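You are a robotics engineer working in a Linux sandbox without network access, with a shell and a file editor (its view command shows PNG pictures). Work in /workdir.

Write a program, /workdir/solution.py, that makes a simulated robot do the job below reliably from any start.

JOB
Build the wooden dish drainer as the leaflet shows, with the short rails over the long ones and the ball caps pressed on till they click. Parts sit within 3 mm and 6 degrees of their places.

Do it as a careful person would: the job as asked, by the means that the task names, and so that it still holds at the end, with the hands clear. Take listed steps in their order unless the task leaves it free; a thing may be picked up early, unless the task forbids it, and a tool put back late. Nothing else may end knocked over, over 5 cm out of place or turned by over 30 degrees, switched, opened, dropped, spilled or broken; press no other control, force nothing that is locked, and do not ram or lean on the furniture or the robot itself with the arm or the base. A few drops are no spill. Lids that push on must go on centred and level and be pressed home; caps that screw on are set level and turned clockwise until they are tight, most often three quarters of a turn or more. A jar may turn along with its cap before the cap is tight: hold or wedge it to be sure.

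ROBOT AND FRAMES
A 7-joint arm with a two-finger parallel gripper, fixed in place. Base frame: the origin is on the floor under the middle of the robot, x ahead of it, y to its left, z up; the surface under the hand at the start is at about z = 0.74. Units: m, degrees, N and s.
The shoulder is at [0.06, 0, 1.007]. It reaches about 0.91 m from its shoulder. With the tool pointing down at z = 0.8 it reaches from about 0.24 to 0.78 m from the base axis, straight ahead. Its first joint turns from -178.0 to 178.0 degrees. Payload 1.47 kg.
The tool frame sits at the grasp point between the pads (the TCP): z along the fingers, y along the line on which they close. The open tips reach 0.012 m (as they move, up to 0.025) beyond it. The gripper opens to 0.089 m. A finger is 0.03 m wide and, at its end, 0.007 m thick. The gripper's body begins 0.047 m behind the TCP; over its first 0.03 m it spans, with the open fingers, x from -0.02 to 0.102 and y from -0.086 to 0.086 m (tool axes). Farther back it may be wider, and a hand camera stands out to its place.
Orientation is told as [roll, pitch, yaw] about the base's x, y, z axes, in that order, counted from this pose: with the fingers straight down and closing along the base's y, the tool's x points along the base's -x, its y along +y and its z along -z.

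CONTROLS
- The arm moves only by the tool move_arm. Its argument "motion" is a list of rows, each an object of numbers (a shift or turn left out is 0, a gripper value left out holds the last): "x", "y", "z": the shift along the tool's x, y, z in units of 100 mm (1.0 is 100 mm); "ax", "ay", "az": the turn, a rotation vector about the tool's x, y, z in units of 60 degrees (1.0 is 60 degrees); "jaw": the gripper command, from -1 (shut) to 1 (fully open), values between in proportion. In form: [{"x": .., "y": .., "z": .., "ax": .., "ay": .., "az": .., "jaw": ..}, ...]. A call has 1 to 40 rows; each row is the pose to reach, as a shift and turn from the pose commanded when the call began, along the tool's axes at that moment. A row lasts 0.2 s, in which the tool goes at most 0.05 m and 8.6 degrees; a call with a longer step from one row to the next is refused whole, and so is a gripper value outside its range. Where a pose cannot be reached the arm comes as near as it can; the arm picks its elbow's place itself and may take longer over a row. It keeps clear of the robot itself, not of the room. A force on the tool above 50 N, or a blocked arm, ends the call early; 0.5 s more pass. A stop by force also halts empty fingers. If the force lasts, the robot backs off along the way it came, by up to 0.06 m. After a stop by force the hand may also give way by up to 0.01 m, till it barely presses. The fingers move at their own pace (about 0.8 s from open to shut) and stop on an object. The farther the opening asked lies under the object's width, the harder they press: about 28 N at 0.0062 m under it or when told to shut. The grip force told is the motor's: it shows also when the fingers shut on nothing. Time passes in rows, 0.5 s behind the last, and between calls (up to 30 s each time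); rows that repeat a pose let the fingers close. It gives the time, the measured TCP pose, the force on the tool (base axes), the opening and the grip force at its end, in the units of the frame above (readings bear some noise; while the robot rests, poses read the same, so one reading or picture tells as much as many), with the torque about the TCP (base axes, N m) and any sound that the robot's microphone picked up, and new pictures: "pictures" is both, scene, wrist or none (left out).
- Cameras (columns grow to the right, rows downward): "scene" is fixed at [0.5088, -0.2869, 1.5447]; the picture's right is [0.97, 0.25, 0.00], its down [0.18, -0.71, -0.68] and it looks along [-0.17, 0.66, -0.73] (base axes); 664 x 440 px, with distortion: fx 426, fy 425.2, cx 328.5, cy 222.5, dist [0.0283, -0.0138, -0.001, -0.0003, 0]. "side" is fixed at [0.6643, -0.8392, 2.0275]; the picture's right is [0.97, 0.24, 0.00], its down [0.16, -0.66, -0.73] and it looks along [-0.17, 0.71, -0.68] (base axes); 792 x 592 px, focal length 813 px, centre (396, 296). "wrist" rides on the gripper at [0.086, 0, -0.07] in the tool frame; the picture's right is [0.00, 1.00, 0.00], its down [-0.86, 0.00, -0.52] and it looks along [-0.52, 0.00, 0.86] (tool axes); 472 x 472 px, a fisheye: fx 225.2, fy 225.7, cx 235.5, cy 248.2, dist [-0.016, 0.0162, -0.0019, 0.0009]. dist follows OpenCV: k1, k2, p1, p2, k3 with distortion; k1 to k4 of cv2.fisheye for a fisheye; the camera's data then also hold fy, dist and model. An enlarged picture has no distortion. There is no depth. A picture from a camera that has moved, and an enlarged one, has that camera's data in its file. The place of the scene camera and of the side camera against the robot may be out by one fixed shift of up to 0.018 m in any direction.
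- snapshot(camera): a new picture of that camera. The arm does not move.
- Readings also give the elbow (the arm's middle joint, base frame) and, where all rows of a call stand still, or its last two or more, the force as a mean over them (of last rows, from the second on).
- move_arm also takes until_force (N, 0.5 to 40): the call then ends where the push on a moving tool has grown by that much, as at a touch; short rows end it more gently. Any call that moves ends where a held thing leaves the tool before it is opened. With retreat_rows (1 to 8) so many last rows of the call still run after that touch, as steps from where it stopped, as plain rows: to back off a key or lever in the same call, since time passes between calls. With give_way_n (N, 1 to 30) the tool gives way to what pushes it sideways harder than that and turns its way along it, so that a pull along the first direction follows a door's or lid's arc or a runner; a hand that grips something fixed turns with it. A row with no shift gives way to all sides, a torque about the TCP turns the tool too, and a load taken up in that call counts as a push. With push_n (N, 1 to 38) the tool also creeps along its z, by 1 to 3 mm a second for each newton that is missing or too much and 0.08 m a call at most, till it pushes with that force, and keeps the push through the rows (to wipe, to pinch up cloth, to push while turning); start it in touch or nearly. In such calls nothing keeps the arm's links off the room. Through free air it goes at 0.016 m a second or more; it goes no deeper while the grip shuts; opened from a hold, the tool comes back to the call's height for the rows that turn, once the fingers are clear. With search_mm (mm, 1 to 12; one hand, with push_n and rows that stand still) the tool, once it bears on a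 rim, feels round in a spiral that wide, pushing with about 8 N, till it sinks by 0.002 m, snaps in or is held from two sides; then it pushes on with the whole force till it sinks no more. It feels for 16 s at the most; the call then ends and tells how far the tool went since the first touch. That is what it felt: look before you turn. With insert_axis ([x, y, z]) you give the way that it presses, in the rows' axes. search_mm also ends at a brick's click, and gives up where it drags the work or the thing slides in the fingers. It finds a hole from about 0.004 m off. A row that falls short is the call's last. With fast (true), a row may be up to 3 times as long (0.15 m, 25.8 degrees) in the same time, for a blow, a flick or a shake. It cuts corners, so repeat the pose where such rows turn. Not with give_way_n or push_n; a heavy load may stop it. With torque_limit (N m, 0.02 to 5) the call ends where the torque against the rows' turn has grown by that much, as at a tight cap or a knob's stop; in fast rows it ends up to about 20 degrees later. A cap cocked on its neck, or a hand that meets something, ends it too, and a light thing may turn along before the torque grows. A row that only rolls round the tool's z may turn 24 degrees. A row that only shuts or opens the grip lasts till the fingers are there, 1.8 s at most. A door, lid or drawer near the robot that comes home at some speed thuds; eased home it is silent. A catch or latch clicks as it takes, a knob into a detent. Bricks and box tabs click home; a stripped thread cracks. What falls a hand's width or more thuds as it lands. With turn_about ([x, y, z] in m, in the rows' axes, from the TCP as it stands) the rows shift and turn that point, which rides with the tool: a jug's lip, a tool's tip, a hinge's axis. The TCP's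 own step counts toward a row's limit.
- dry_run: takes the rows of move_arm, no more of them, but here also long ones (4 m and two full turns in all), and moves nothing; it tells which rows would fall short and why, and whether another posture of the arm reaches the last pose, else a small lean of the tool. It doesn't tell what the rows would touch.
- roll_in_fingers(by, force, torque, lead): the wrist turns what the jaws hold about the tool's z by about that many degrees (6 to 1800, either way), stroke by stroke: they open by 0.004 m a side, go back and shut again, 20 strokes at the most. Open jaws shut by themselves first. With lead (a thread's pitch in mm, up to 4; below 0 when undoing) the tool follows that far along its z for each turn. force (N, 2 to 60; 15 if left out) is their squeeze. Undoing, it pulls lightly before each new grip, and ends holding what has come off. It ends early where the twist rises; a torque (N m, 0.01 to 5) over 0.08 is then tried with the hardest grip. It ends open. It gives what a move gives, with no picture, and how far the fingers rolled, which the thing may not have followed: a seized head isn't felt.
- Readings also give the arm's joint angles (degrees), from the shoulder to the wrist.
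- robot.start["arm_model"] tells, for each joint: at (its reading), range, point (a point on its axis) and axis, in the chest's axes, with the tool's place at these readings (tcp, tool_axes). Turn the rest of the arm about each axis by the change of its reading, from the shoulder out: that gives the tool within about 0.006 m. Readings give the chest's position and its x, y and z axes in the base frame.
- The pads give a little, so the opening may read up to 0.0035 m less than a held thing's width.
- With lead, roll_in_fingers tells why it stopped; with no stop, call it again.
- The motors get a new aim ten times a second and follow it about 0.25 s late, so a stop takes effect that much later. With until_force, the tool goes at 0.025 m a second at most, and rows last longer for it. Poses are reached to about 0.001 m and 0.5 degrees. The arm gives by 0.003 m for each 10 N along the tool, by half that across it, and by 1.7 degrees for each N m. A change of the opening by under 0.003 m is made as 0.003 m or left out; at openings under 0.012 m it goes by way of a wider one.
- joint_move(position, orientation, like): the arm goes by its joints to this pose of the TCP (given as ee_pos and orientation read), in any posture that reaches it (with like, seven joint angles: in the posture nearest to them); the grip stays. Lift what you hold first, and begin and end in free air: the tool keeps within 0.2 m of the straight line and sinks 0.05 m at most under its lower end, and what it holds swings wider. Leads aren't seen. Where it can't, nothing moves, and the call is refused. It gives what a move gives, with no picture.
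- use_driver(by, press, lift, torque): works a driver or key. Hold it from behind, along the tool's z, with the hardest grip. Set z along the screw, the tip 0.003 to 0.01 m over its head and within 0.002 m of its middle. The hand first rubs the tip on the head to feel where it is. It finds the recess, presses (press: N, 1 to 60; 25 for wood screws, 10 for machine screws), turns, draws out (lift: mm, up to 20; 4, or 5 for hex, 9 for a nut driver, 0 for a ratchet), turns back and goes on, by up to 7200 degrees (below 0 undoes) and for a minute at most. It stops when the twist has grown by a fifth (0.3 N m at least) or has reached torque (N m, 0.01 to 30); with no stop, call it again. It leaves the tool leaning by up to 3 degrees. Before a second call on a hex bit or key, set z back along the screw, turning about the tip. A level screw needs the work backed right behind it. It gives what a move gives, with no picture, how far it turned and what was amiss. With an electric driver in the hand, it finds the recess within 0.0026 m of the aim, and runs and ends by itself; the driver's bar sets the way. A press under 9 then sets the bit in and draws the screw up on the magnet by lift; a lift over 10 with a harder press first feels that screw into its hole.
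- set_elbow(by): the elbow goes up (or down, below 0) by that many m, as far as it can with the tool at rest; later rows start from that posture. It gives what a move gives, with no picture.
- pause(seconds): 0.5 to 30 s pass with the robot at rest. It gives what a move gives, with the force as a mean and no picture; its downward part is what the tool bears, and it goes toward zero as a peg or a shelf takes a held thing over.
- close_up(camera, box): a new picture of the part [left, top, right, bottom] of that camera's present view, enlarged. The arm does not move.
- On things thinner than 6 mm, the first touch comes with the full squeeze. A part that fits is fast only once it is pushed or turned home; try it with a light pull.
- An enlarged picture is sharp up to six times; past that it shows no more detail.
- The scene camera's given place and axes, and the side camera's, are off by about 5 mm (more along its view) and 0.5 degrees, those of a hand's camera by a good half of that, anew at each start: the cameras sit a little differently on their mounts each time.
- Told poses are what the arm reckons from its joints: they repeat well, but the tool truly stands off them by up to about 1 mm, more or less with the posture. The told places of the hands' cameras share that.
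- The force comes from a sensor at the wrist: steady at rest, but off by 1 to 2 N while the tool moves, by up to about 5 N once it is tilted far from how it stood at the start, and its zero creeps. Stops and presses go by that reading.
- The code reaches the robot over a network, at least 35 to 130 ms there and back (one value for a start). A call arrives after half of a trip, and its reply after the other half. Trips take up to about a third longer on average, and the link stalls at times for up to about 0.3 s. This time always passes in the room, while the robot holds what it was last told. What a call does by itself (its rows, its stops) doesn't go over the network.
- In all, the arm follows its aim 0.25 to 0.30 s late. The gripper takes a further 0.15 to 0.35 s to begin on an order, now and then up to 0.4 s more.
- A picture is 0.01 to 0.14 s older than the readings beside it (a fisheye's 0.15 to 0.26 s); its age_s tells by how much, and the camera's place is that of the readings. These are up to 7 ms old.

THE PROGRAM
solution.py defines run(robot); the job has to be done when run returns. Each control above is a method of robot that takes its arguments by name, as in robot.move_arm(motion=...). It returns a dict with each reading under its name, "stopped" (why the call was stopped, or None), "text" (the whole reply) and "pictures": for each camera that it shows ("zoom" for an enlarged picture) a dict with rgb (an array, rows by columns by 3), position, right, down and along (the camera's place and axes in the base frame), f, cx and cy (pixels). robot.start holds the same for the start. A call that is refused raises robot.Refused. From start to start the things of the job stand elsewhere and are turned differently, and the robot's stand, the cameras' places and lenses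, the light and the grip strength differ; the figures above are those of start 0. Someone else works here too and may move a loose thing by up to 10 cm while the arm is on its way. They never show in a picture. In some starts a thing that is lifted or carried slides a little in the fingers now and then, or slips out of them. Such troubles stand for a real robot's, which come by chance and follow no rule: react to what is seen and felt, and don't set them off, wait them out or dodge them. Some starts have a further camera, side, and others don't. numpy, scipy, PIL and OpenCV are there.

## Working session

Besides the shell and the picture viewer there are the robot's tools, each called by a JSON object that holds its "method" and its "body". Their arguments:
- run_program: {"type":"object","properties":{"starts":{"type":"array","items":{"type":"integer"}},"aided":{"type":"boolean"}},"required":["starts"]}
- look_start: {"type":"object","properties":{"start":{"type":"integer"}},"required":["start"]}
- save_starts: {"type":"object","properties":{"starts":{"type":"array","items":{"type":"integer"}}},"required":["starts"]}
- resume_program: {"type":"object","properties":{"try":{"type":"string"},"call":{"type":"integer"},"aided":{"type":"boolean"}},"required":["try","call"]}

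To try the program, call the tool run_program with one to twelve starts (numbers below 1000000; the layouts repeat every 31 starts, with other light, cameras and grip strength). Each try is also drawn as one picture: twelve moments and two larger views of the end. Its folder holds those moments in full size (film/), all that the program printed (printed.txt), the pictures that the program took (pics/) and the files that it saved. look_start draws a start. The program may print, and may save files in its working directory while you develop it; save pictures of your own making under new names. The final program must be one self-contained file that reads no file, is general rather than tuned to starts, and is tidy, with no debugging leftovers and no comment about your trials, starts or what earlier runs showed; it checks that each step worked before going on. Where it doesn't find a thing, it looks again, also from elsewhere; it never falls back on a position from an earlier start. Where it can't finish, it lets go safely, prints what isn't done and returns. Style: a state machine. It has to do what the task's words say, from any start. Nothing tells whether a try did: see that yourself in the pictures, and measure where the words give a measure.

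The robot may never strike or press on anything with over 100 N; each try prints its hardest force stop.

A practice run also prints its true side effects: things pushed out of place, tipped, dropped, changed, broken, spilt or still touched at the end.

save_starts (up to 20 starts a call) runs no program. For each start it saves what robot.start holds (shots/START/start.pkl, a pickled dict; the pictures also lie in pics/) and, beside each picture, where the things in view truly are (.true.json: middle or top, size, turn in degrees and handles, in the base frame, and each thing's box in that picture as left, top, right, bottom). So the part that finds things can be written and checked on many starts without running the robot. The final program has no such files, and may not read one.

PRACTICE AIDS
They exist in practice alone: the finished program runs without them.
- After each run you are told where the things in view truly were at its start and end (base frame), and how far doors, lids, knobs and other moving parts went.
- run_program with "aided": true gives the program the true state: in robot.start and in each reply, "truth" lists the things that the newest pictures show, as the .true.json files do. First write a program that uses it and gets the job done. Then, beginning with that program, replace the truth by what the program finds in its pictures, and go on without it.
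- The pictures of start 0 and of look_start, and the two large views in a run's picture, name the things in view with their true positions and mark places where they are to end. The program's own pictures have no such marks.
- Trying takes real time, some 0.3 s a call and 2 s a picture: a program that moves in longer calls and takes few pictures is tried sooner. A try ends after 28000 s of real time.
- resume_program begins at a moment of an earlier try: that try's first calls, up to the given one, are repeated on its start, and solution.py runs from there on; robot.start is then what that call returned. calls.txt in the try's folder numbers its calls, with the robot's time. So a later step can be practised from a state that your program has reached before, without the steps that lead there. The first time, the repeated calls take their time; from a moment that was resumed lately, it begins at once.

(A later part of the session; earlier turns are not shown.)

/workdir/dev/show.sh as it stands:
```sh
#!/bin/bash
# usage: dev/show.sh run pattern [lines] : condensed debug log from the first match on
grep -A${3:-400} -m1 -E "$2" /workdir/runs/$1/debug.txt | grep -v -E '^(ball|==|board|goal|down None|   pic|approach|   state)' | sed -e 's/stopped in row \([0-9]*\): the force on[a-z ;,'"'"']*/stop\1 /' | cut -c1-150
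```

```bash
cd /workdir; dev/show.sh 015_start10 '== study ball cap' | grep -v -E 'step (1[12]|[2-7]) ' | head -120
```

```text
measure 0.875 [(0.87, 1), (0.82, 8), (0.82, 9), (0.8, 10), (0.8, 10), (0.79, 8), (0.78, 21)] [0.03 0.04 0.06 0.52 0.61 0.  ]
study ball cap [ 0.2838 -0.264   0.7394] [ 0.03 -0.   -0.21 -0.55 -0.9   0.  ] 247 0.6466
hold 7.3566 [-50.36   0.34   0.77   0.    -0.    35.36]
shut 0.0257 [ 0.7  -0.01  0.45] [-0.01  0.08 -0.02]
stayed ball cap [0.6498 0.2528 0.8653] [ 0.07 -0.36  0.7   0.01 -0.12 -0.02] 144 0.7059
pin post [0.6511 0.2541 0.748 ] [-0.51 -0.29  0.    0.03 -0.05  0.  ] 88 0.6984
   step 10 [ 0.42 -0.04  9.58] [-0.07  0.21  0.08] 0.0257 
   step 9 [ 0.12 -0.24  8.58] [0.03 0.23 0.09] 0.0257 
   step 8 [ 0.12 -0.14  8.58] [-0.23  0.07  1.73] 0.0257 
   step 1 [-0.0762 -0.2418  0.8772] [-0.07  0.04  0.14] 0.0257 
   step 0 [ 0.0238 -0.1418  0.4772] [-0.06  0.08  1.29] 0.0257 
   step -1 [ 0.1238 -0.1418  0.3772] [-0.1  0.   2.4] 0.0257 
   step -2 [0.7238 0.2582 0.0772] [-0.11  0.03  3.87] 0.0257 
   step -3 [ 0.6238  0.0582 -0.1228] [-0.27  0.26  5.06] 0.0257 
   step -4 [ 0.8238  0.4582 -0.1228] [-0.47 -0.39  6.39] 0.0257 
   step -5 [ 1.1238  0.3582 -0.1228] [-0.75 -0.17  7.5 ] 0.0257 
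   step -6 [ 1.0238  0.6582 -0.2228] [-0.79 -0.68  8.89] 0.0257 
   step -7 [ 1.1238  0.7582 -0.3228] [-1.06 -0.56  9.9 ] 0.0257 
   step -8 [ 1.1238  0.6582 -0.3228] [-0.78 -0.46  9.82] 0.0257 
   step -9 [ 1.52  0.86 -1.02] [-1.11 -0.49 11.29] 0.0257 
   step -10 [ 1.22  1.06 -1.62] [-0.97 -0.55 11.46] 0.0257 
   step -11 [ 1.42  1.06 -2.72] [-1.03 -0.43 11.47] 0.0257 
   step -12 [ 1.42  1.06 -3.22] [-0.91 -0.55 11.45] 0.0257 
seated ball cap [0.6506 0.254  0.8294] [-0.46 -0.45 -0.65  0.38 -0.3   0.  ] 66 0.5323
measure 0.7992 [(0.8, 85), (0.76, 83), (0.73, 26), (0.72, 26), (0.72, 32), (0.71, 29), (0.7, 24)] [0.05 0.04 0.04 0.26 0.27 0.  ]
study ball cap [ 0.4225 -0.359   0.7513] [ 0.06 -0.09  0.07  0.35 -0.08  0.  ] 278 0.5036
shift inf 9.9041
hold 9.9041 [-43.05   0.5    0.77 -10.38  10.75 134.55]
shut 0.0257 [ 0.49 -0.1   0.74] [ 0.01  0.04 -0.02]
rest None [-0.02  0.22 -6.09] [ 0.8 -1.   0.4]
measure 0.8906 [(0.89, 0), (0.77, 8), (0.76, 9), (0.76, 8), (0.75, 18), (0.74, 12), (0.74, 10)] [0.03 0.03 0.05 0.53 0.53 0.  ]
study ball cap [ 0.5228 -0.235   0.7664] [ 0.03 -0.02 -0.06  0.6  -0.84  0.  ] 259 0.6607
hold 2.5876 [-26.9    0.52   0.8    0.    -0.    -3.1 ]
shut 0.0257 [ 0.57 -0.09  0.58] [-0.01  0.08 -0.02]
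stayed ball cap [ 0.6115 -0.0088  0.8658] [-0.69 -0.47  0.42 -0.01 -0.28 -0.  ] 134 0.709
pin post [ 0.6131 -0.0073  0.748 ] [ 0.19 -0.21  0.    0.26 -0.02  0.  ] 91 0.7712
   step 10 [-0.33 -0.29 10.08] [ 0.01 -0.02  0.11] 0.0257 
   step 9 [-0.43 -0.49  8.98] [-0.01  0.01  0.08] 0.0257 
   step 8 [-0.33 -0.29  8.48] [-0.18  0.11  1.17] 0.0257 
   step 1 [-0.5299 -0.2858  0.9842] [-0.04 -0.08  0.12] 0.0257 
   step 0 [-0.3299 -0.1858  0.4842] [-0.02 -0.03  0.57] 0.0257 
   step -1 [-0.3299 -0.1858  0.3842] [-0.36 -0.07  2.31] 0.0257 
   step -2 [-0.1299 -0.0858  0.3842] [-0.82 -0.09  4.23] 0.0257 
   step -3 [0.1701 0.2142 0.1842] [-1.17 -0.1   5.71] 0.0257 
   step -4 [1.1701 0.3142 0.3842] [-1.26 -0.13  7.07] 0.0257 
   step -5 [1.0701 0.3142 0.3842] [-1.11 -0.11  8.24] 0.0257 
   step -6 [1.2701 0.3142 0.2842] [-1.33 -0.09  9.64] 0.0257 
   step -7 [1.87 0.21 0.08] [-1.39 -0.1  10.81] 0.0257 
   step -8 [ 2.87  0.11 -0.42] [-1.2  -0.15 11.54] 0.0257 
   step -9 [ 2.47  0.01 -0.82] [-1.01 -0.04 11.61] 0.0257 
   step -10 [ 1.87  0.01 -2.12] [-1.1   0.02 11.79] 0.0257 
   step -11 [ 2.07  0.11 -3.32] [-1.05 -0.37 11.72] 0.0257 
   step -12 [ 2.07  0.11 -3.32] [-1.05 -0.36 11.69] 0.0257 
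seated ball cap [ 0.6122 -0.0076  0.8297] [ 0.35 -0.82 -0.29  0.49  0.6   0.  ] 71 0.5379
hunt [ 0.479  -0.1643  0.772 ] [(np.float64(-0.16), array([ 0.538, -0.312,  0.753])), (np.float64(-0.24), array([ 0.673, -0.309,  0.753]))]
measure 0.8626 [(0.86, 0), (0.78, 9), (0.78, 9), (0.78, 10), (0.76, 11), (0.75, 11), (0.75, 12)] [0.03 0.03 0.05 0.48 0.6  0.  ]
study ball cap [ 0.5359 -0.313   0.7394] [-0.02  0.   -0.18 -1.14 -0.49  0.  ] 214 0.5404
hold 3.5762 [-33.35   0.57   0.77   0.    -0.   -56.65]
shut 0.0257 [0.68 0.22 0.51] [-0.04  0.09 -0.02]
stayed ball cap [0.4472 0.2823 0.8649] [-1.05 -0.22  0.43  0.01 -0.3  -0.  ] 142 0.7282
pin post [0.4495 0.2839 0.748 ] [0.03 0.41 0.   0.2  0.39 0.  ] 62 0.5636
   step 10 [ 0.59  0.24 10.16] [-0.09 -0.03  0.13] 0.0257 
   step 9 [0.49 0.34 9.26] [-0.16  0.03  0.56] 0.0257 
   step 8 [0.59 0.44 9.16] [-0.53 -0.29  2.65] 0.0257 
   step 1 [0.1871 0.438  1.1644] [-0.04 -0.08  0.25] 0.0257 
   step 0 [0.1871 0.238  0.6644] [-0.22 -0.03  1.24] 0.0257 
   step -1 [0.2871 0.338  0.5644] [-0.33 -0.15  2.71] 0.0257 
   step -2 [0.6871 0.638  0.4644] [-0.51 -0.29  4.72] 0.0257 
   step -3 [ 0.8871  0.438  -0.1356] [-0.45 -0.28  5.52] 0.0257 
   step -4 [ 1.69  1.34 -0.24] [-0.91 -0.88  8.92] 0.0257 
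   step -5 [ 1.59  0.84 -0.44] [-0.79 -0.74 10.1 ] 0.0257 
   step -6 [ 1.99  1.24 -0.44] [-0.96 -0.86 10.53] 0.0257 
   step -7 [ 1.69  1.14 -1.44] [-0.86 -0.82 10.99] 0.0257 
   step -8 [ 1.79  1.14 -2.84] [-0.7  -0.69 10.71] 0.0257 
   step -9 [ 2.19  1.74 -3.54] [-0.9  -0.94 11.13] 0.0257 
   step -10 [ 1.79  1.74 -4.44] [-0.88 -0.92 11.57] 0.0251 
   step -11 [ 1.69  1.74 -4.44] [-0.99 -1.08 12.53] 0.0251 
   step -12 [ 1.79  1.84 -4.54] [-1.61 -1.63 14.67] 0.0251 
seated ball cap [0.4486 0.2828 0.8294] [ 1.24  0.56 -0.64 -0.04  0.82  0.  ] 87 0.6591
hunt [ 0.479  -0.1643  0.772 ] [(np.float64(-0.24), array([ 0.67 , -0.306,  0.753]))]
measure 1.2306 [(1.23, 179), (0.88, 175), (0.88, 173), (0.86, 171), (0.85, 173), (0.84, 173), (0.83, 173)] [0.04 0.04 0.04 0.22 0.23 0.  ]
study ball cap [ 0.6697 -0.3071  0.7641] [0.25 0.02 0.07 0.24 0.88 0.  ] 472 0.7184
shift inf 71.1952
hold 71.1952 [-26.22   0.68   0.77 -11.54  -9.78 131.09]
shut 0.0257 [0.6  0.4  0.56] [-0.07  0.09 -0.05]
rest None [ 0.86 -0.01 -5.28] [ 0.3 -0.2  3.1]
measure 0.8272 [(0.83, 92), (0.75, 18), (0.74, 92), (0.72, 12), (0.71, 35), (0.71, 33), (0.7, 26)] [0.06 0.04 0.03 0.25 0.26 0.  ]
study ball cap [ 0.595  -0.2617  0.7819] [ 0.18 -0.24  0.24  1.36 -0.68  0.  ] 268 0.5403
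shift inf 6.3709
hold 6.3709 [-23.64   0.6    0.8  -56.02   8.4  -98.53]
shut 0.0257 [-0.01  0.95  1.43] [ 0.03 -0.1   0.05]
rest stop9 [ 0.55 -0.05 -4.62] [0.3 0.4 1.6]
measure 0.8771 [(0.88, 1), (0.82, 1), (0.82, 7), (0.81, 6), (0.81, 7), (0.79, 7), (0.79, 10)] [0.03 0.04 0.06 0.55 0.55 0.  ]
study ball cap [ 0.5222 -0.2337  0.7664] [ 0.16  0.17  0.05  2.61 -1.44  0.  ] 212 0.5761
hold 2.5548 [-26.86   0.52   0.8    0.    -0.    -3.14]
shut 0.0257 [0.65 0.38 0.84] [-0.07  0.08 -0.02]
stayed ball cap [0.4111 0.0199 0.8657] [-0.05 -0.5   0.29 -0.08 -0.24 -0.  ] 157 0.8307
pin post [0.4118 0.0217 0.748 ] [ 0.16 -0.07  0.    0.58 -0.4   0.  ] 55 0.5851
   step 10 [ 0.37 -0.12 10.5 ] [-0.11 -0.05  0.12] 0.0257 
   step 9 [ 0.27 -0.22  9.6 ] [-0.1   0.03  0.09] 0.0257 
   step 8 [0.27 0.08 9.1 ] [-0.25  0.09  1.32] 0.0257 
   step 1 [ 0.47 -0.12  1.8 ] [-0.09  0.03  0.06] 0.0257 
   step 0 [ 0.9715 -0.0195  0.6982] [-0.2  -0.06  1.69] 0.0257 
   step -1 [ 1.47 -0.02  0.5 ] [-0.3  -0.05  3.85] 0.0257 
   step -2 [ 1.47 -0.02  0.5 ] [-0.29 -0.03  4.01] 0.0257 
   step -3 [ 1.1715 -0.1195  0.1982] [-0.46  0.1   5.75] 0.0257 
   step -4 [ 1.67 -0.12  0.4 ] [-0.65  0.12  7.94] 0.0257 
   step -5 [ 2.17 -0.12  0.4 ] [-1.06  0.16  9.85] 0.0257 
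   step -6 [ 2.67 -0.32 -0.5 ] [-1.09  0.15 10.37] 0.0257 
   step -7 [ 1.97 -0.42 -1.1 ] [-0.96  0.36 10.31] 0.0257 
   step -8 [ 2.77 -0.02 -1.9 ] [-1.16  0.27 10.74] 0.0257 
   step -9 [ 1.97 -0.12 -3.1 ] [-1.04  0.3  11.24] 0.0257 
   step -10 [ 1.87 -0.12 -4.1 ] [-1.16  0.17 11.3 ] 0.0251 
   step -11 [ 2.97 -0.32 -4.2 ] [-2.03  0.07 13.69] 0.0251 
   step -12 [ 2.77 -0.32 -4.2 ] [-1.47  0.13 13.95] 0.0251 
seated ball cap [0.4112 0.0226 0.8304] [-0.12 -1.34  0.35  1.15  0.57  0.  ] 87 0.6591
measure 0.7715 [(0.77, 1), (0.62, 2), (0.56, 8), (0.55, 5), (0.55, 5), (0.51, 10), (0.48, 8)] [0.02 0.02 0.04 0.03 0.03 0.  ]
study cutlery pot [ 0.3698 -0.2245  0.752 ] [-0.29  0.03 -0.03 -0.12 -0.8   0.  ] 595 0.509
hold 0.6618 [-35.95   0.38   0.86   0.    -0.     5.95]
shut 0.0587 [0.64 0.38 0.78] [-0.08  0.08 -0.02]
```

View /workdir/runs/015_start10/film.png

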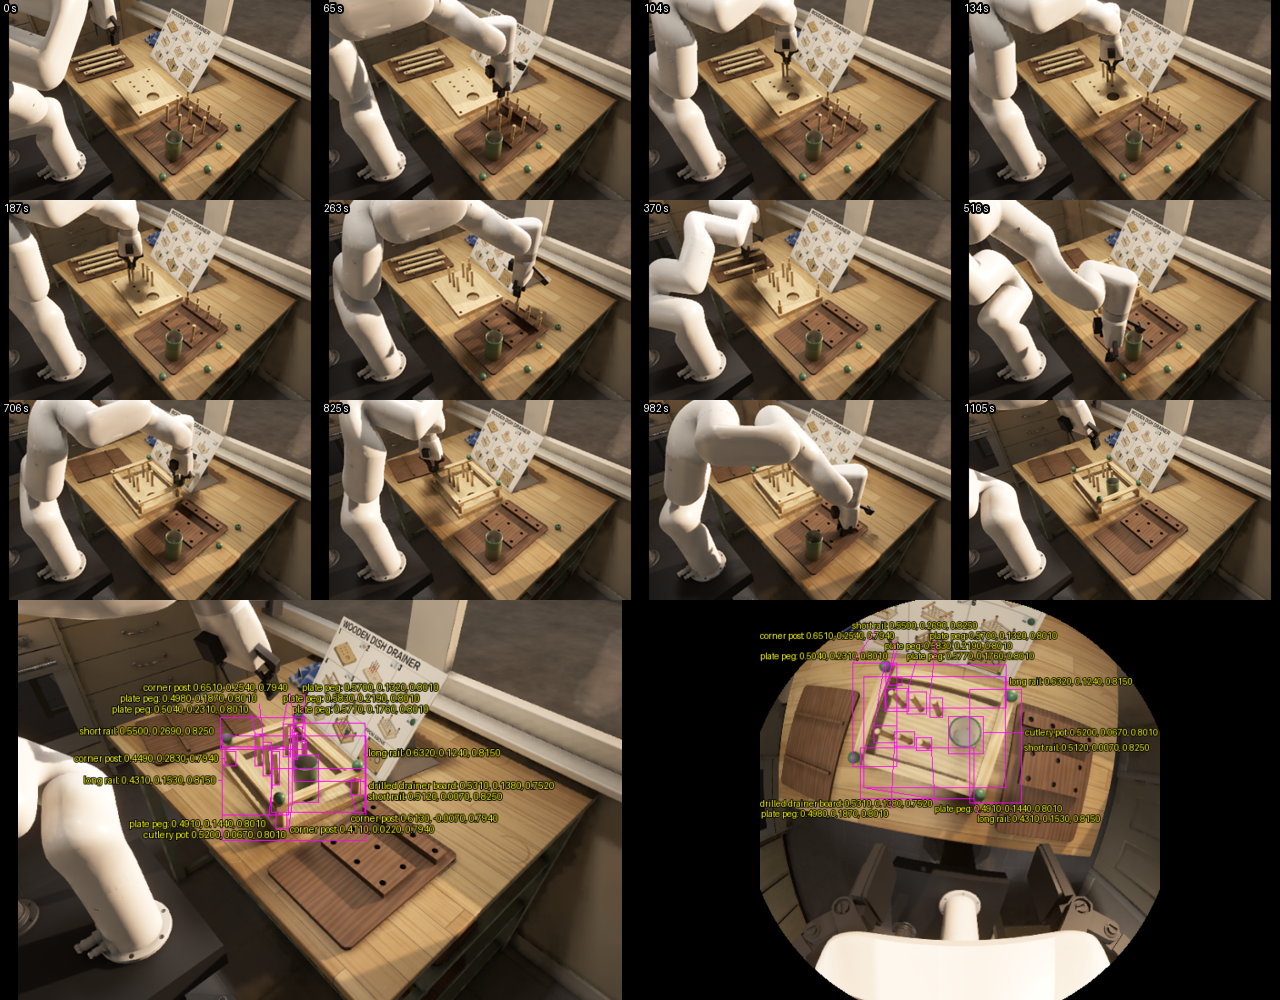

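```bash
cd /workdir; grep -E 'step (9|[1-8]) ' runs/015_start10/debug.txt | cut -c1-100; grep -E '!!|final' runs/015_start10/debug.txt | cut -c1-170; grep -c . runs/015_start10/printed.txt; grep -i -E 'click|heard' -r runs/015_start10/calls.txt | head
```

```text
   step 9 [ 0.12 -0.24  8.58] [0.03 0.23 0.09] 0.0257 
   step 8 [ 0.12 -0.14  8.58] [-0.23  0.07  1.73] 0.0257 
   step 7 [ 0.02 -0.24  8.38] [-0.37  0.03  2.6 ] 0.0257 
   step 6 [ 0.12 -0.14  8.28] [-0.58 -0.1   3.99] 0.0257 
   step 5 [ 0.32 -0.24  4.88] [ 0.    0.11 -0.05] 0.0257 
   step 4 [0.22 0.06 4.28] [-0.08  0.12  0.1 ] 0.0257 
   step 3 [ 0.12 -0.24  2.98] [-0.11  0.11  0.07] 0.0257 
   step 2 [-0.08 -0.24  1.68] [-0.13  0.08  0.12] 0.0257 
   step 1 [-0.0762 -0.2418  0.8772] [-0.07  0.04  0.14] 0.0257 
   step 9 [-0.43 -0.49  8.98] [-0.01  0.01  0.08] 0.0257 
   step 8 [-0.33 -0.29  8.48] [-0.18  0.11  1.17] 0.0257 
   step 7 [-0.03 -0.19  8.68] [-0.49  0.2   2.45] 0.0257 
   step 6 [-0.33 -0.29  5.98] [-0.16 -0.03  0.47] 0.0257 
   step 5 [-0.43  0.01  5.38] [-0.14  0.14  0.03] 0.0257 
   step 4 [-0.43  0.01  4.18] [0.   0.02 0.03] 0.0257 
   step 3 [-0.43  0.01  3.18] [ 0.03 -0.02  0.04] 0.0257 
   step 2 [-0.63 -0.09  2.08] [-0.02  0.03  0.06] 0.0257 
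   step 1 [-0.5299 -0.2858  0.9842] [-0.04 -0.08  0.12] 0.0257 
   step 9 [0.49 0.34 9.26] [-0.16  0.03  0.56] 0.0257 
   step 8 [0.59 0.44 9.16] [-0.53 -0.29  2.65] 0.0257 
   step 7 [0.49 0.54 7.66] [-0.5  -0.01  2.72] 0.0257 
   step 6 [0.69 0.74 7.26] [-0.52 -0.01  4.26] 0.0257 
   step 5 [0.69 0.74 7.16] [-0.53 -0.05  4.27] 0.0257 
   step 4 [0.29 0.34 4.36] [ 0.05 -0.02  0.04] 0.0257 
   step 3 [0.39 0.24 3.26] [-0.08 -0.14  0.1 ] 0.0257 
   step 2 [0.29 0.14 2.56] [-0.13 -0.16  0.6 ] 0.0257 
   step 1 [0.1871 0.438  1.1644] [-0.04 -0.08  0.25] 0.0257 
   step 9 [ 0.27 -0.22  9.6 ] [-0.1   0.03  0.09] 0.0257 
   step 8 [0.27 0.08 9.1 ] [-0.25  0.09  1.32] 0.0257 
   step 7 [ 0.27 -0.12  6.5 ] [-0.22  0.06  1.41] 0.0257 
   step 6 [ 0.27 -0.22  5.5 ] [-0.03 -0.09  0.07] 0.0257 
   step 5 [ 0.37 -0.32  5.6 ] [-0.08 -0.08  0.05] 0.0257 
   step 4 [ 0.17 -0.12  4.9 ] [-0.05 -0.03  0.02] 0.0257 
   step 3 [ 0.37 -0.22  3.7 ] [-0.06 -0.07  0.05] 0.0257 
   step 2 [ 0.47 -0.22  2.6 ] [-0.11 -0.04  0.03] 0.0257 
   step 1 [ 0.47 -0.12  1.8 ] [-0.09  0.03  0.06] 0.0257 
final peg [ 0.13 -0.4  -0.02 -0.09  0.03  0.  ] 204 0.7059 TRUE-est [ 1.1 -0.2  0. ] tilt 0 yaw -24.0
final peg [-0.14 -0.45 -0.73 -0.19  0.39  0.  ] 194 0.7132 TRUE-est [ 0.9 -0.1  0.7] tilt 0 yaw -54.0
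final peg [ 0.21 -0.32 -0.79  0.01 -0.01  0.  ] 207 0.75 TRUE-est [ 0.6 -0.1  0.8] tilt 0 yaw -8.0
final peg [ 0.14 -0.67 -0.51 -0.31  0.29  0.  ] 218 0.7596 TRUE-est [ 0.9 -0.5  0.5] tilt 0 yaw -54.0
final peg [ 0.18 -0.27 -2.08 -0.04  0.06  0.  ] 193 0.6748 TRUE-est [ 0.3 -0.6  2.1] tilt 0 yaw -23.0
final peg [ 0.17  0.33 -0.33  0.39  0.03  0.  ] 162 0.609 TRUE-est [ 1.  -0.6  0.3] tilt 0 yaw -8.0
final post [ 1.51 -0.04  1.04  0.49  0.14  0.  ] 25 0.6579 TRUE-est [ 1.5  1.  -1.5] tilt 0 yaw 7.0
final post [ 0.42 -0.33  0.47 -0.53 -0.2   0.  ] 18 0.5455 TRUE-est [ 0.5  0.  -1. ] tilt 0 yaw -23.0
final post [-0.25  0.12  1.16  0.1  -0.21  0.  ] 15 0.4839 TRUE-est [ 0.6 -1.1 -1.7] tilt 0 yaw 81.0
final post [-0.81  0.38  0.47 -0.36 -0.09  0.  ] 44 0.9565 TRUE-est [-0.3 -1.2 -1. ] tilt 0 yaw -53.0
final long rail [-0.23  1.17  0.02 -0.77 -0.12  0.  ] 229 0.7897 TRUE-est [ 0.3 -0.1 -0. ] tilt 0 yaw 82.0
final short rail [ 0.03 -0.42 -0.7  -2.06 -0.08  0.  ] 154 0.8324 TRUE-est [ 0.6 -0.6  0.7] tilt 0 yaw 172.0
final long rail [ 0.5  -0.02 -0.4   1.52 -0.04  0.  ] 244 0.8443 TRUE-est [0.9 0.6 0.4] tilt 0 yaw -98.0
final short rail [-0.22  0.39 -0.94  0.91 -0.17  0.  ] 188 0.7966 TRUE-est [ 0.9 -0.5  0.9] tilt 0 yaw -8.0
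final cutlery pot [-1.88 -0.56 -0.3  -0.18  1.09  0.  ] 203 0.4384 TRUE-est [ 0.2 -1.1  0.3] tilt 0 yaw 22.0
final ball cap [-0.37  0.21  0.14 -0.34 -0.04  0.  ] 136 0.6733 
final ball cap [ 0.42  0.35  0.87  0.09 -0.19  0.  ] 127 0.6414 
final ball cap [ 0.33  0.34 -0.14  0.   -0.48  0.  ] 127 0.672 
final ball cap [-0.19 -0.11  0.68  0.42  0.14  0.  ] 118 0.7763 
1
```

```bash
cd /workdir && ls . dev && wc -l dev/s*.py
```

```text
.:
__pycache__
dev
dev_bak_0050
mont.py
pics
runs
shots
solution.py
start0
v

dev:
base.py
build.sh
cases.py
dbg.py
e1.py
e2.py
e3.py
e4.py
e5.py
e6.py
e7.py
fits.py
meas1.py
meas2.py
off.py
par.sh
r_state.py
resume.py
s0_head.py
s1_geom.py
s2_view.py
s3_edges.py
s4_arm.py
s5_things.py
s6_pilot.py
s7_eyes.py
s8_job.py
show.sh
slides.py
t1.py
t10.py
t11.py
t2.py
t3.py
t4.py
t5.py
t6.py
t7.py
t8.py
t9.py
x_ball.py
x_search.py
    8 dev/s0_head.py
   82 dev/s1_geom.py
   88 dev/s2_view.py
  237 dev/s3_edges.py
  187 dev/s4_arm.py
  414 dev/s5_things.py
  195 dev/s6_pilot.py
  315 dev/s7_eyes.py
  355 dev/s8_job.py
   10 dev/slides.py
 1891 total
```

```bash
cd /workdir && cat dev/s8_job.py
```

```text
# ---------------------------------------------------------------- the job

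class Job:
    """The state machine. Each state is a method that returns the next state, or None at the end."""

    SETBACKS_PER_STEP, SHIFTS_PER_STEP, INSPECTIONS = 14, 9, 3

    def __init__(self, robot):
        self.robot = robot
        self.arm, self.world = Arm(robot), World()
        self.pilot = Pilot(self.arm, self.world)
        self.eyes = Eyes(robot, self.arm, self.world, self.pilot)
        self.seat = self.part = self.hold = self.rest = self.target = None
        self.setbacks = self.shifts = self.jams = self.inspections = 0
        self.trouble, self.leads, self.dead_ends = "", [], []

    def run(self):
        state = self.find_board
        while state:
            dbg('==', state.__name__, self.part and self.part.kind.name, self.arm.reply['time_s'], self.arm.joints)
            try:
                state = state()
            except (Setback, self.robot.Refused, ValueError) as error:
                dbg('SETBACK', repr(error), '' if isinstance(error, Setback) else traceback.format_exc())
                self.trouble = str(error)
                self.setbacks += 1
                if self.setbacks > self.SETBACKS_PER_STEP + 2:
                    state = self.report
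                else:
                    state = self.recover

    # -- getting to know the table

    def overlook(self, heading, radius=0.40):
        return Pose(at_height(self.arm.shoulder + radius * level(heading), 1.1), tool_axes(heading, 18))

    def find_board(self):
        """Finds the board in the first pictures, or else by looking round, and confirms it from above."""
        arm, board = self.arm, self.world.board
        heading = bearing(arm.pose.p - arm.shoulder)
        if self.setbacks:
            heading = (0, 50, -50, 100, -100)[(self.setbacks - 1) % 5]
            arm.jump(self.overlook(heading))
            views = [self.eyes.wide()]
        else:
            views = [View(picture, np.zeros(6)) for picture in self.robot.start["pictures"].values()]
        found = [search_flat([view], BOARD_EDGES, BOARD_TOP, arm.shoulder + 0.3 * level(heading), 0.65,
                             np.arange(0, 360, 3), 0.004)[0] for view in views]
        guess = max(found, key=lambda option: option[0])[1]
        arm.jump(self.overlook(bearing(guess.p - arm.shoulder), 0.38))
        arm.run([arm.aim] * 2)
        score, fit = self.eyes.find_base(board, [self.eyes.wide()], guess.p, 0.12)
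        if score < 0.4:
            raise Setback("the board is not in sight")
        board.pose = fit.pose
        return self.survey

    def survey(self):
        """Calibrates the camera on the board and maps the leaflet, the trays and the loose parts."""
        world, eyes = self.world, self.eyes
        middle = world.board.pose.p
        heading = bearing(middle - self.arm.shoulder)
        views = []
        for side in (0, 38, -38):
            self.pilot.travel(self.overlook(heading + side + 9 * np.sin(2 * self.setbacks)))
            views.append(eyes.wide())
        world.leaflet = search_flat(views, LEAFLET_EDGES, TABLE, middle + 0.22 * level(heading), 0.25,
                                    heading + np.arange(-150, -29, 3), 0.005, tint=(0, 0, 1))[0][1]
        near = []
        for twist, lean in ((-80, 0), (80, 0), (0, 14)):
            self.pilot.travel(eyes.aimed_at(middle, twist, lean, 0.27))
            near += eyes.look(0.01, world.board.pose([(x, y, 0) for x, y in CORNER_HOLES]))
        eyes.calibrate(views + near)
        dbg('fix', eyes.fix, world.board.pose.p, world.board.pose.yaw)
        if not eyes.track(world.board, near):
            raise Setback("the board has moved")
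        for tray in (world.peg_tray, world.rail_tray):
            score, fit = eyes.find_base(tray, views, middle, 0.5)
            if score < 0.3 or fit.share < 0.3:
                raise Setback(f"the {tray.name} is not in sight")
            tray.pose = fit.pose
        world.stock()

        views += near[::2]
        pot = Part(POT, world.peg_tray.pose @ Pose(TRAY_POT), status=ROUGH)
        pot.pose = eyes.search(pot, views[:3], pot.middle, 0.06)[0][1]
        world.parts.append(pot)
        dbg('pot', pot.pose.p, pot.tilt, dbg_truth('pot', pot.middle))
        world.parts += [Part(CAP, CAP.pose_at(ball, Z), status=ROUGH) for ball in eyes.balls(views, middle, 0.55)[:4]]
        return self.choose

    def choose(self):
        """Takes up the leaflet's next step."""
        seat = next(iter(self.world.empty_seats()), None)
        if seat is None:
            return self.inspect
        if seat is not self.seat:
            self.seat, self.part = seat, None
            self.setbacks = self.shifts = self.jams = 0
            self.dead_ends = []
            self.arm.raise_elbow()
        if self.part is None or self.part.seat:
            loose = [part for part in self.world.parts if part.kind is seat.kind and not part.seat]
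            if loose:
                self.part = min(loose, key=lambda part: np.linalg.norm(part.middle - self.world.board.pose.p))
            else:
                self.part = Part(seat.kind, self.world.peg_tray.pose)
                self.world.parts.append(self.part)
                self.lose(self.part.pose)
        return {KNOWN: self.approach, ROUGH: self.study, LOST: self.hunt}[self.part.status]

    # -- finding a part

    def lose(self, pose):
        """Notes that the part has to be searched for: twice where it was last, then in a ring round there."""
        part = self.part
        part.pose, part.status, part.seat = pose, LOST, None
        if not self.leads:
            self.leads = [part.middle] * 2 + list(part.middle + 0.17 * level(np.array([0, 120, 240, 60, 180, 300])))

    def hunt(self):
        """Searches for a part that was dropped or moved."""
        part, eyes = self.part, self.eyes
        self.lose(part.pose)
        centre = at_height(self.leads.pop(0), TRAY_TOP + 0.02)
        views = eyes.circle(centre, 0.26, part, lambda wide: [])
        if part.base and not eyes.track(part.base, views):
            part.base = None
        eyes.track(self.world.board, views)
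        if part.kind is CAP:
            found = [(-np.linalg.norm(ball - centre), CAP.pose_at(ball, Z)) for ball in eyes.balls(views, centre, 0.4, part)]
        else:
            found = [option for option in eyes.search(part, views, centre, 0.07) if option[0] > 0.3]
        dbg('hunt', centre, [(round(s, 2), p(part.kind.middle).round(3)) for s, p in found[:4]])
        if not found:
            raise Setback(f"a {part.kind.name} cannot be found")

        def promise(option):
            middle = option[1](part.kind.middle)
            return option[0] - 0.15 * sum(np.linalg.norm(middle - point) < 0.03 for point in self.dead_ends)

        part.pose, part.status = max(found, key=promise)[1], ROUGH
        return self.study

    def study(self):
        """Looks closely at a part from three sides, to learn just how it stands or lies."""
        part, kind, eyes = self.part, self.part.kind, self.eyes
        views = eyes.circle(part.middle, 0.16 if kind is CAP else 0.22, part, lambda wide: eyes.spot(part, wide))
        eyes.track(self.world.board, views)
        pose = eyes.measure(part, views)
        if pose is None:
            self.dead_ends.append(part.middle)
            self.lose(part.pose)
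            raise Setback(f"a {kind.name} is not where it was")
        part.pose, part.status, self.leads = pose, KNOWN, []
        part.seat = self.world.seat_under(part)
        part.base = self.world.board if part.seat else None
        return self.choose

    # -- handling a part

    def approach(self):
        """Chooses a grasp, goes over it and checks the part's place from there."""
        part, kind = self.part, self.part.kind
        cost, hold = self.pilot.plan_seating(part, self.world.board.pose @ self.seat.pose)
        if kind is CAP and part.tilt > 1:
            cost += 30 + part.tilt
        self.rest = None
        if cost > 25 and self.shifts < self.SHIFTS_PER_STEP:
            shift_cost, take, rest = self.pilot.plan_shift(part)
            dbg('shift', cost, shift_cost)
            if shift_cost < cost:
                cost, hold, self.rest = shift_cost, take, rest
        if not np.isfinite(cost):
            part.status = ROUGH
            self.setbacks += 4
            raise Setback(f"a {kind.name} lies where the hand cannot take it")
        dbg('hold', cost, self.arm.polar(hold))
        self.pilot.travel(hold, kind.opening)
        views = self.eyes.look(kind.width, *part.ends())
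        frame = Pose(part.middle)
        spread = [3, 3, 0, 0, 0, 0 if kind.is_round and part.tilt < 1 else 2]
        fit = self.eyes.fit_part(part, views, spread, (0.005, 0.002, 0.001), frame)
        dbg_fit('approach', part, views, fit)
        if fit.share < 0.3:
            part.status = ROUGH
            raise Setback(f"a {kind.name} is not where it was")
        self.hold, part.pose = fit.pose @ part.pose.inverse() @ hold, fit.pose
        return self.pick

    def pick(self):
        arm, part = self.arm, self.part
        part.status = ROUGH
        arm.line(Pose(at_height(self.hold.p, arm.aim.p[2] - 0.005), self.hold.R), 0.005)
        stopped = arm.line(self.hold, 0.005, rest=1, until_force=6)
        dbg('down', stopped, (arm.pose.p - self.hold.p) * 1000, arm.force)
        if stopped and arm.pose.p[2] - self.hold.p[2] > 0.002:
            raise Setback(f"the hand met something on its way to a {part.kind.name}")
        grip = arm.pose.inverse() @ part.pose
        arm.grip(0)
        dbg('shut', arm.gap, arm.force, arm.torque)
        if not self.pilot.holds(part):
            arm.grip(part.kind.opening)
            raise Setback(f"the fingers missed a {part.kind.name}")
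        self.pilot.load, self.pilot.grip = part, grip.shifted(-grip(part.kind.middle)[1] * Y)
        part.base, part.status = None, KNOWN
        self.pilot.rise(0.03)
        return self.set_down if self.rest else self.carry

    def set_down(self):
        """Puts the load on a free spot, from where it can be taken in a better way."""
        arm, part = self.arm, self.part
        self.pilot.travel(self.rest)
        self.shifts += 1
        stopped = arm.line(self.rest.shifted(-0.006 * Z), 0.003, until_force=3)
        dbg('rest', stopped, (arm.pose.p - self.rest.p) * 1000, arm.force)
        self.pilot.let_go()
        part.status = ROUGH
        self.pilot.rise()
        return self.study

    def carry(self):
        goal = self.pilot.placing_pose(self.world.board.pose @ self.seat.pose)
        if goal is None:
            self.rest = self.pilot.plan_rest()
            raise Setback(f"a {self.part.kind.name} cannot be brought to its place as it is held")
        dbg('goal', self.arm.polar(goal))
        self.pilot.travel(goal.shifted((self.seat.entry + (0.025 if self.part.kind is CAP else 0.012)) * Z))
        return self.align

    def align(self):
        """Measures the board and the load in the same pictures."""
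        arm, part, kind, seat, board = self.arm, self.part, self.part.kind, self.seat, self.world.board
        part.pose, before = arm.pose @ self.pilot.grip, board.pose
        groups = part.ends()
        if kind.is_round:
            groups = [[part.pose.p, (board.pose @ seat.pose)(seat.entry * Z)], [part.pose(kind.height * Z)]]
        views = self.eyes.look(kind.width, *groups)
        if not self.eyes.track(board, views):
            raise Setback("the board is not where it was")
        if before.gap_to(board.pose)[0] > 0.008:
            return self.carry
        self.pilot.grip = arm.pose.inverse() @ self.eyes.fit_load(views).pose
        self.target = self.eyes.target(seat, views)
        return self.insert if self.pilot.is_ready(self.target) else self.carry

    def insert(self):
        """Lowers the load by feel. If it catches on the rim, it is pressed lightly and left to find its way."""
        arm, seat = self.arm, self.seat
        goal = self.pilot.aligned(self.target)
        arm.line(goal.shifted((seat.entry + 0.008) * Z), 0.005)
        arm.line(goal.shifted((seat.entry + 0.003) * Z), 0.003, rest=2)
        idle, arm.heard = arm.force, ""
        stopped = arm.line(goal.shifted(-0.008 * Z), 0.003, until_force=5)
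        dbg('in', (stopped or '')[:30], (arm.pose.p - goal.p) * 1000, arm.force - idle)

        def height():
            self.pilot.check_load()
            return arm.pose.p[2] - goal.p[2]

        if height() > 0.003:
            arm.press(9, 8, give_way_n=1.5)
            dbg('PRESS', arm.reply['stopped'], (arm.pose.p - goal.p) * 1000, arm.force - idle)
            arm.ease(idle)
        if height() > seat.entry - 0.005 and self.jams:
            arm.press(8, 3, search_mm=4)
            dbg('SEARCH', arm.reply['stopped'], (arm.pose.p - goal.p) * 1000, arm.force - idle)
            arm.ease(idle)
        if self.part.kind is CAP and height() < seat.entry - 0.002:
            for force in (15, 25, 35):
                if "click" not in arm.heard:
                    arm.press(force, 8)
                    dbg('CLICK?', force, arm.heard, arm.reply['stopped'], (arm.pose.p - goal.p) * 1000, arm.force - idle)
            arm.ease(idle)
        if height() > seat.entry - 0.005:
            self.jams += 1
            raise Setback(f"a {self.part.kind.name} does not go in")
        return self.release

    def release(self):
        """Lets go and checks that the part sits in its place."""
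        part, kind, board = self.part, self.part.kind, self.world.board
        self.pilot.let_go()
        part.pose, part.status = board.pose @ self.seat.pose, ROUGH
        self.pilot.rise()
        part.base = board
        views = self.eyes.look(0.03, *part.ends())
        self.eyes.track(board, views)
        fit = self.eyes.fit_part(part, views, [0.5, 0.5, 2, 1, 1, 0], (0.003, 0.0015, 0.001))
        dbg_fit('seated', part, views, fit)
        if fit.share < 0.3 or abs(fit.change[2]) > 2:
            return self.study
        part.seat, part.status = self.seat, KNOWN
        return self.choose

    # -- setbacks and the end

    def recover(self):
        """Gets the hand into free air, finds out whether it still has its load, and takes up the step again."""
        arm, pilot = self.arm, self.pilot
        arm.wait(1.0)
        if pilot.load and not pilot.holds(pilot.load):
            self.lose(arm.pose @ pilot.grip)
            pilot.load = None
            arm.wait(2.0)
        arm.resync()
        pilot.rise()
        if self.setbacks > self.SETBACKS_PER_STEP:
            return self.give_up
        if not self.world.parts:
            return self.find_board
        if pilot.load and self.jams >= 3:
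            self.rest, self.jams = pilot.plan_rest(), 1
        if pilot.load:
            return self.set_down if self.rest else self.carry
        return self.choose

    def inspect(self):
        """Looks the finished drainer over from three sides."""
        world = self.world
        self.inspections += 1
        views = self.eyes.circle(world.board.pose(0.05 * Z), 0.27, None, lambda wide: [])
        self.eyes.track(world.board, views)
        for part in world.parts:
            fit = self.eyes.fit_part(part, views, [1, 1, 2, 1, 1, 0], (0.003, 0.0015))
            dbg('final', part.kind.name, fit.change, fit.support, fit.share, dbg_truth(part.kind.name, fit.pose(part.kind.middle)))
        return self.withdraw

    def give_up(self):
        """Sets down what the hand holds."""
        if self.pilot.load:
            self.rest = self.pilot.plan_rest() or self.arm.aim
            self.pilot.travel(self.rest)
            self.arm.line(self.arm.aim.shifted(-0.2 * Z), 0.005, until_force=3)
            self.pilot.let_go()
            self.pilot.rise()
        return self.withdraw

    def withdraw(self):
        self.pilot.travel(self.overlook(bearing(self.arm.pose.p - self.arm.shoulder), 0.34), FULL_GAP)
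        return self.report

    def report(self):
        missing = [seat.kind.name for seat in self.world.empty_seats()]
        if missing:
            counts = ", ".join(f"{missing.count(name)} x {name}" for name in dict.fromkeys(missing))
            print(f"Not done: {counts} still to be fitted ({self.trouble}).")
        else:
            print("The dish drainer is built.")


def run(robot):
    Job(robot).run()
```

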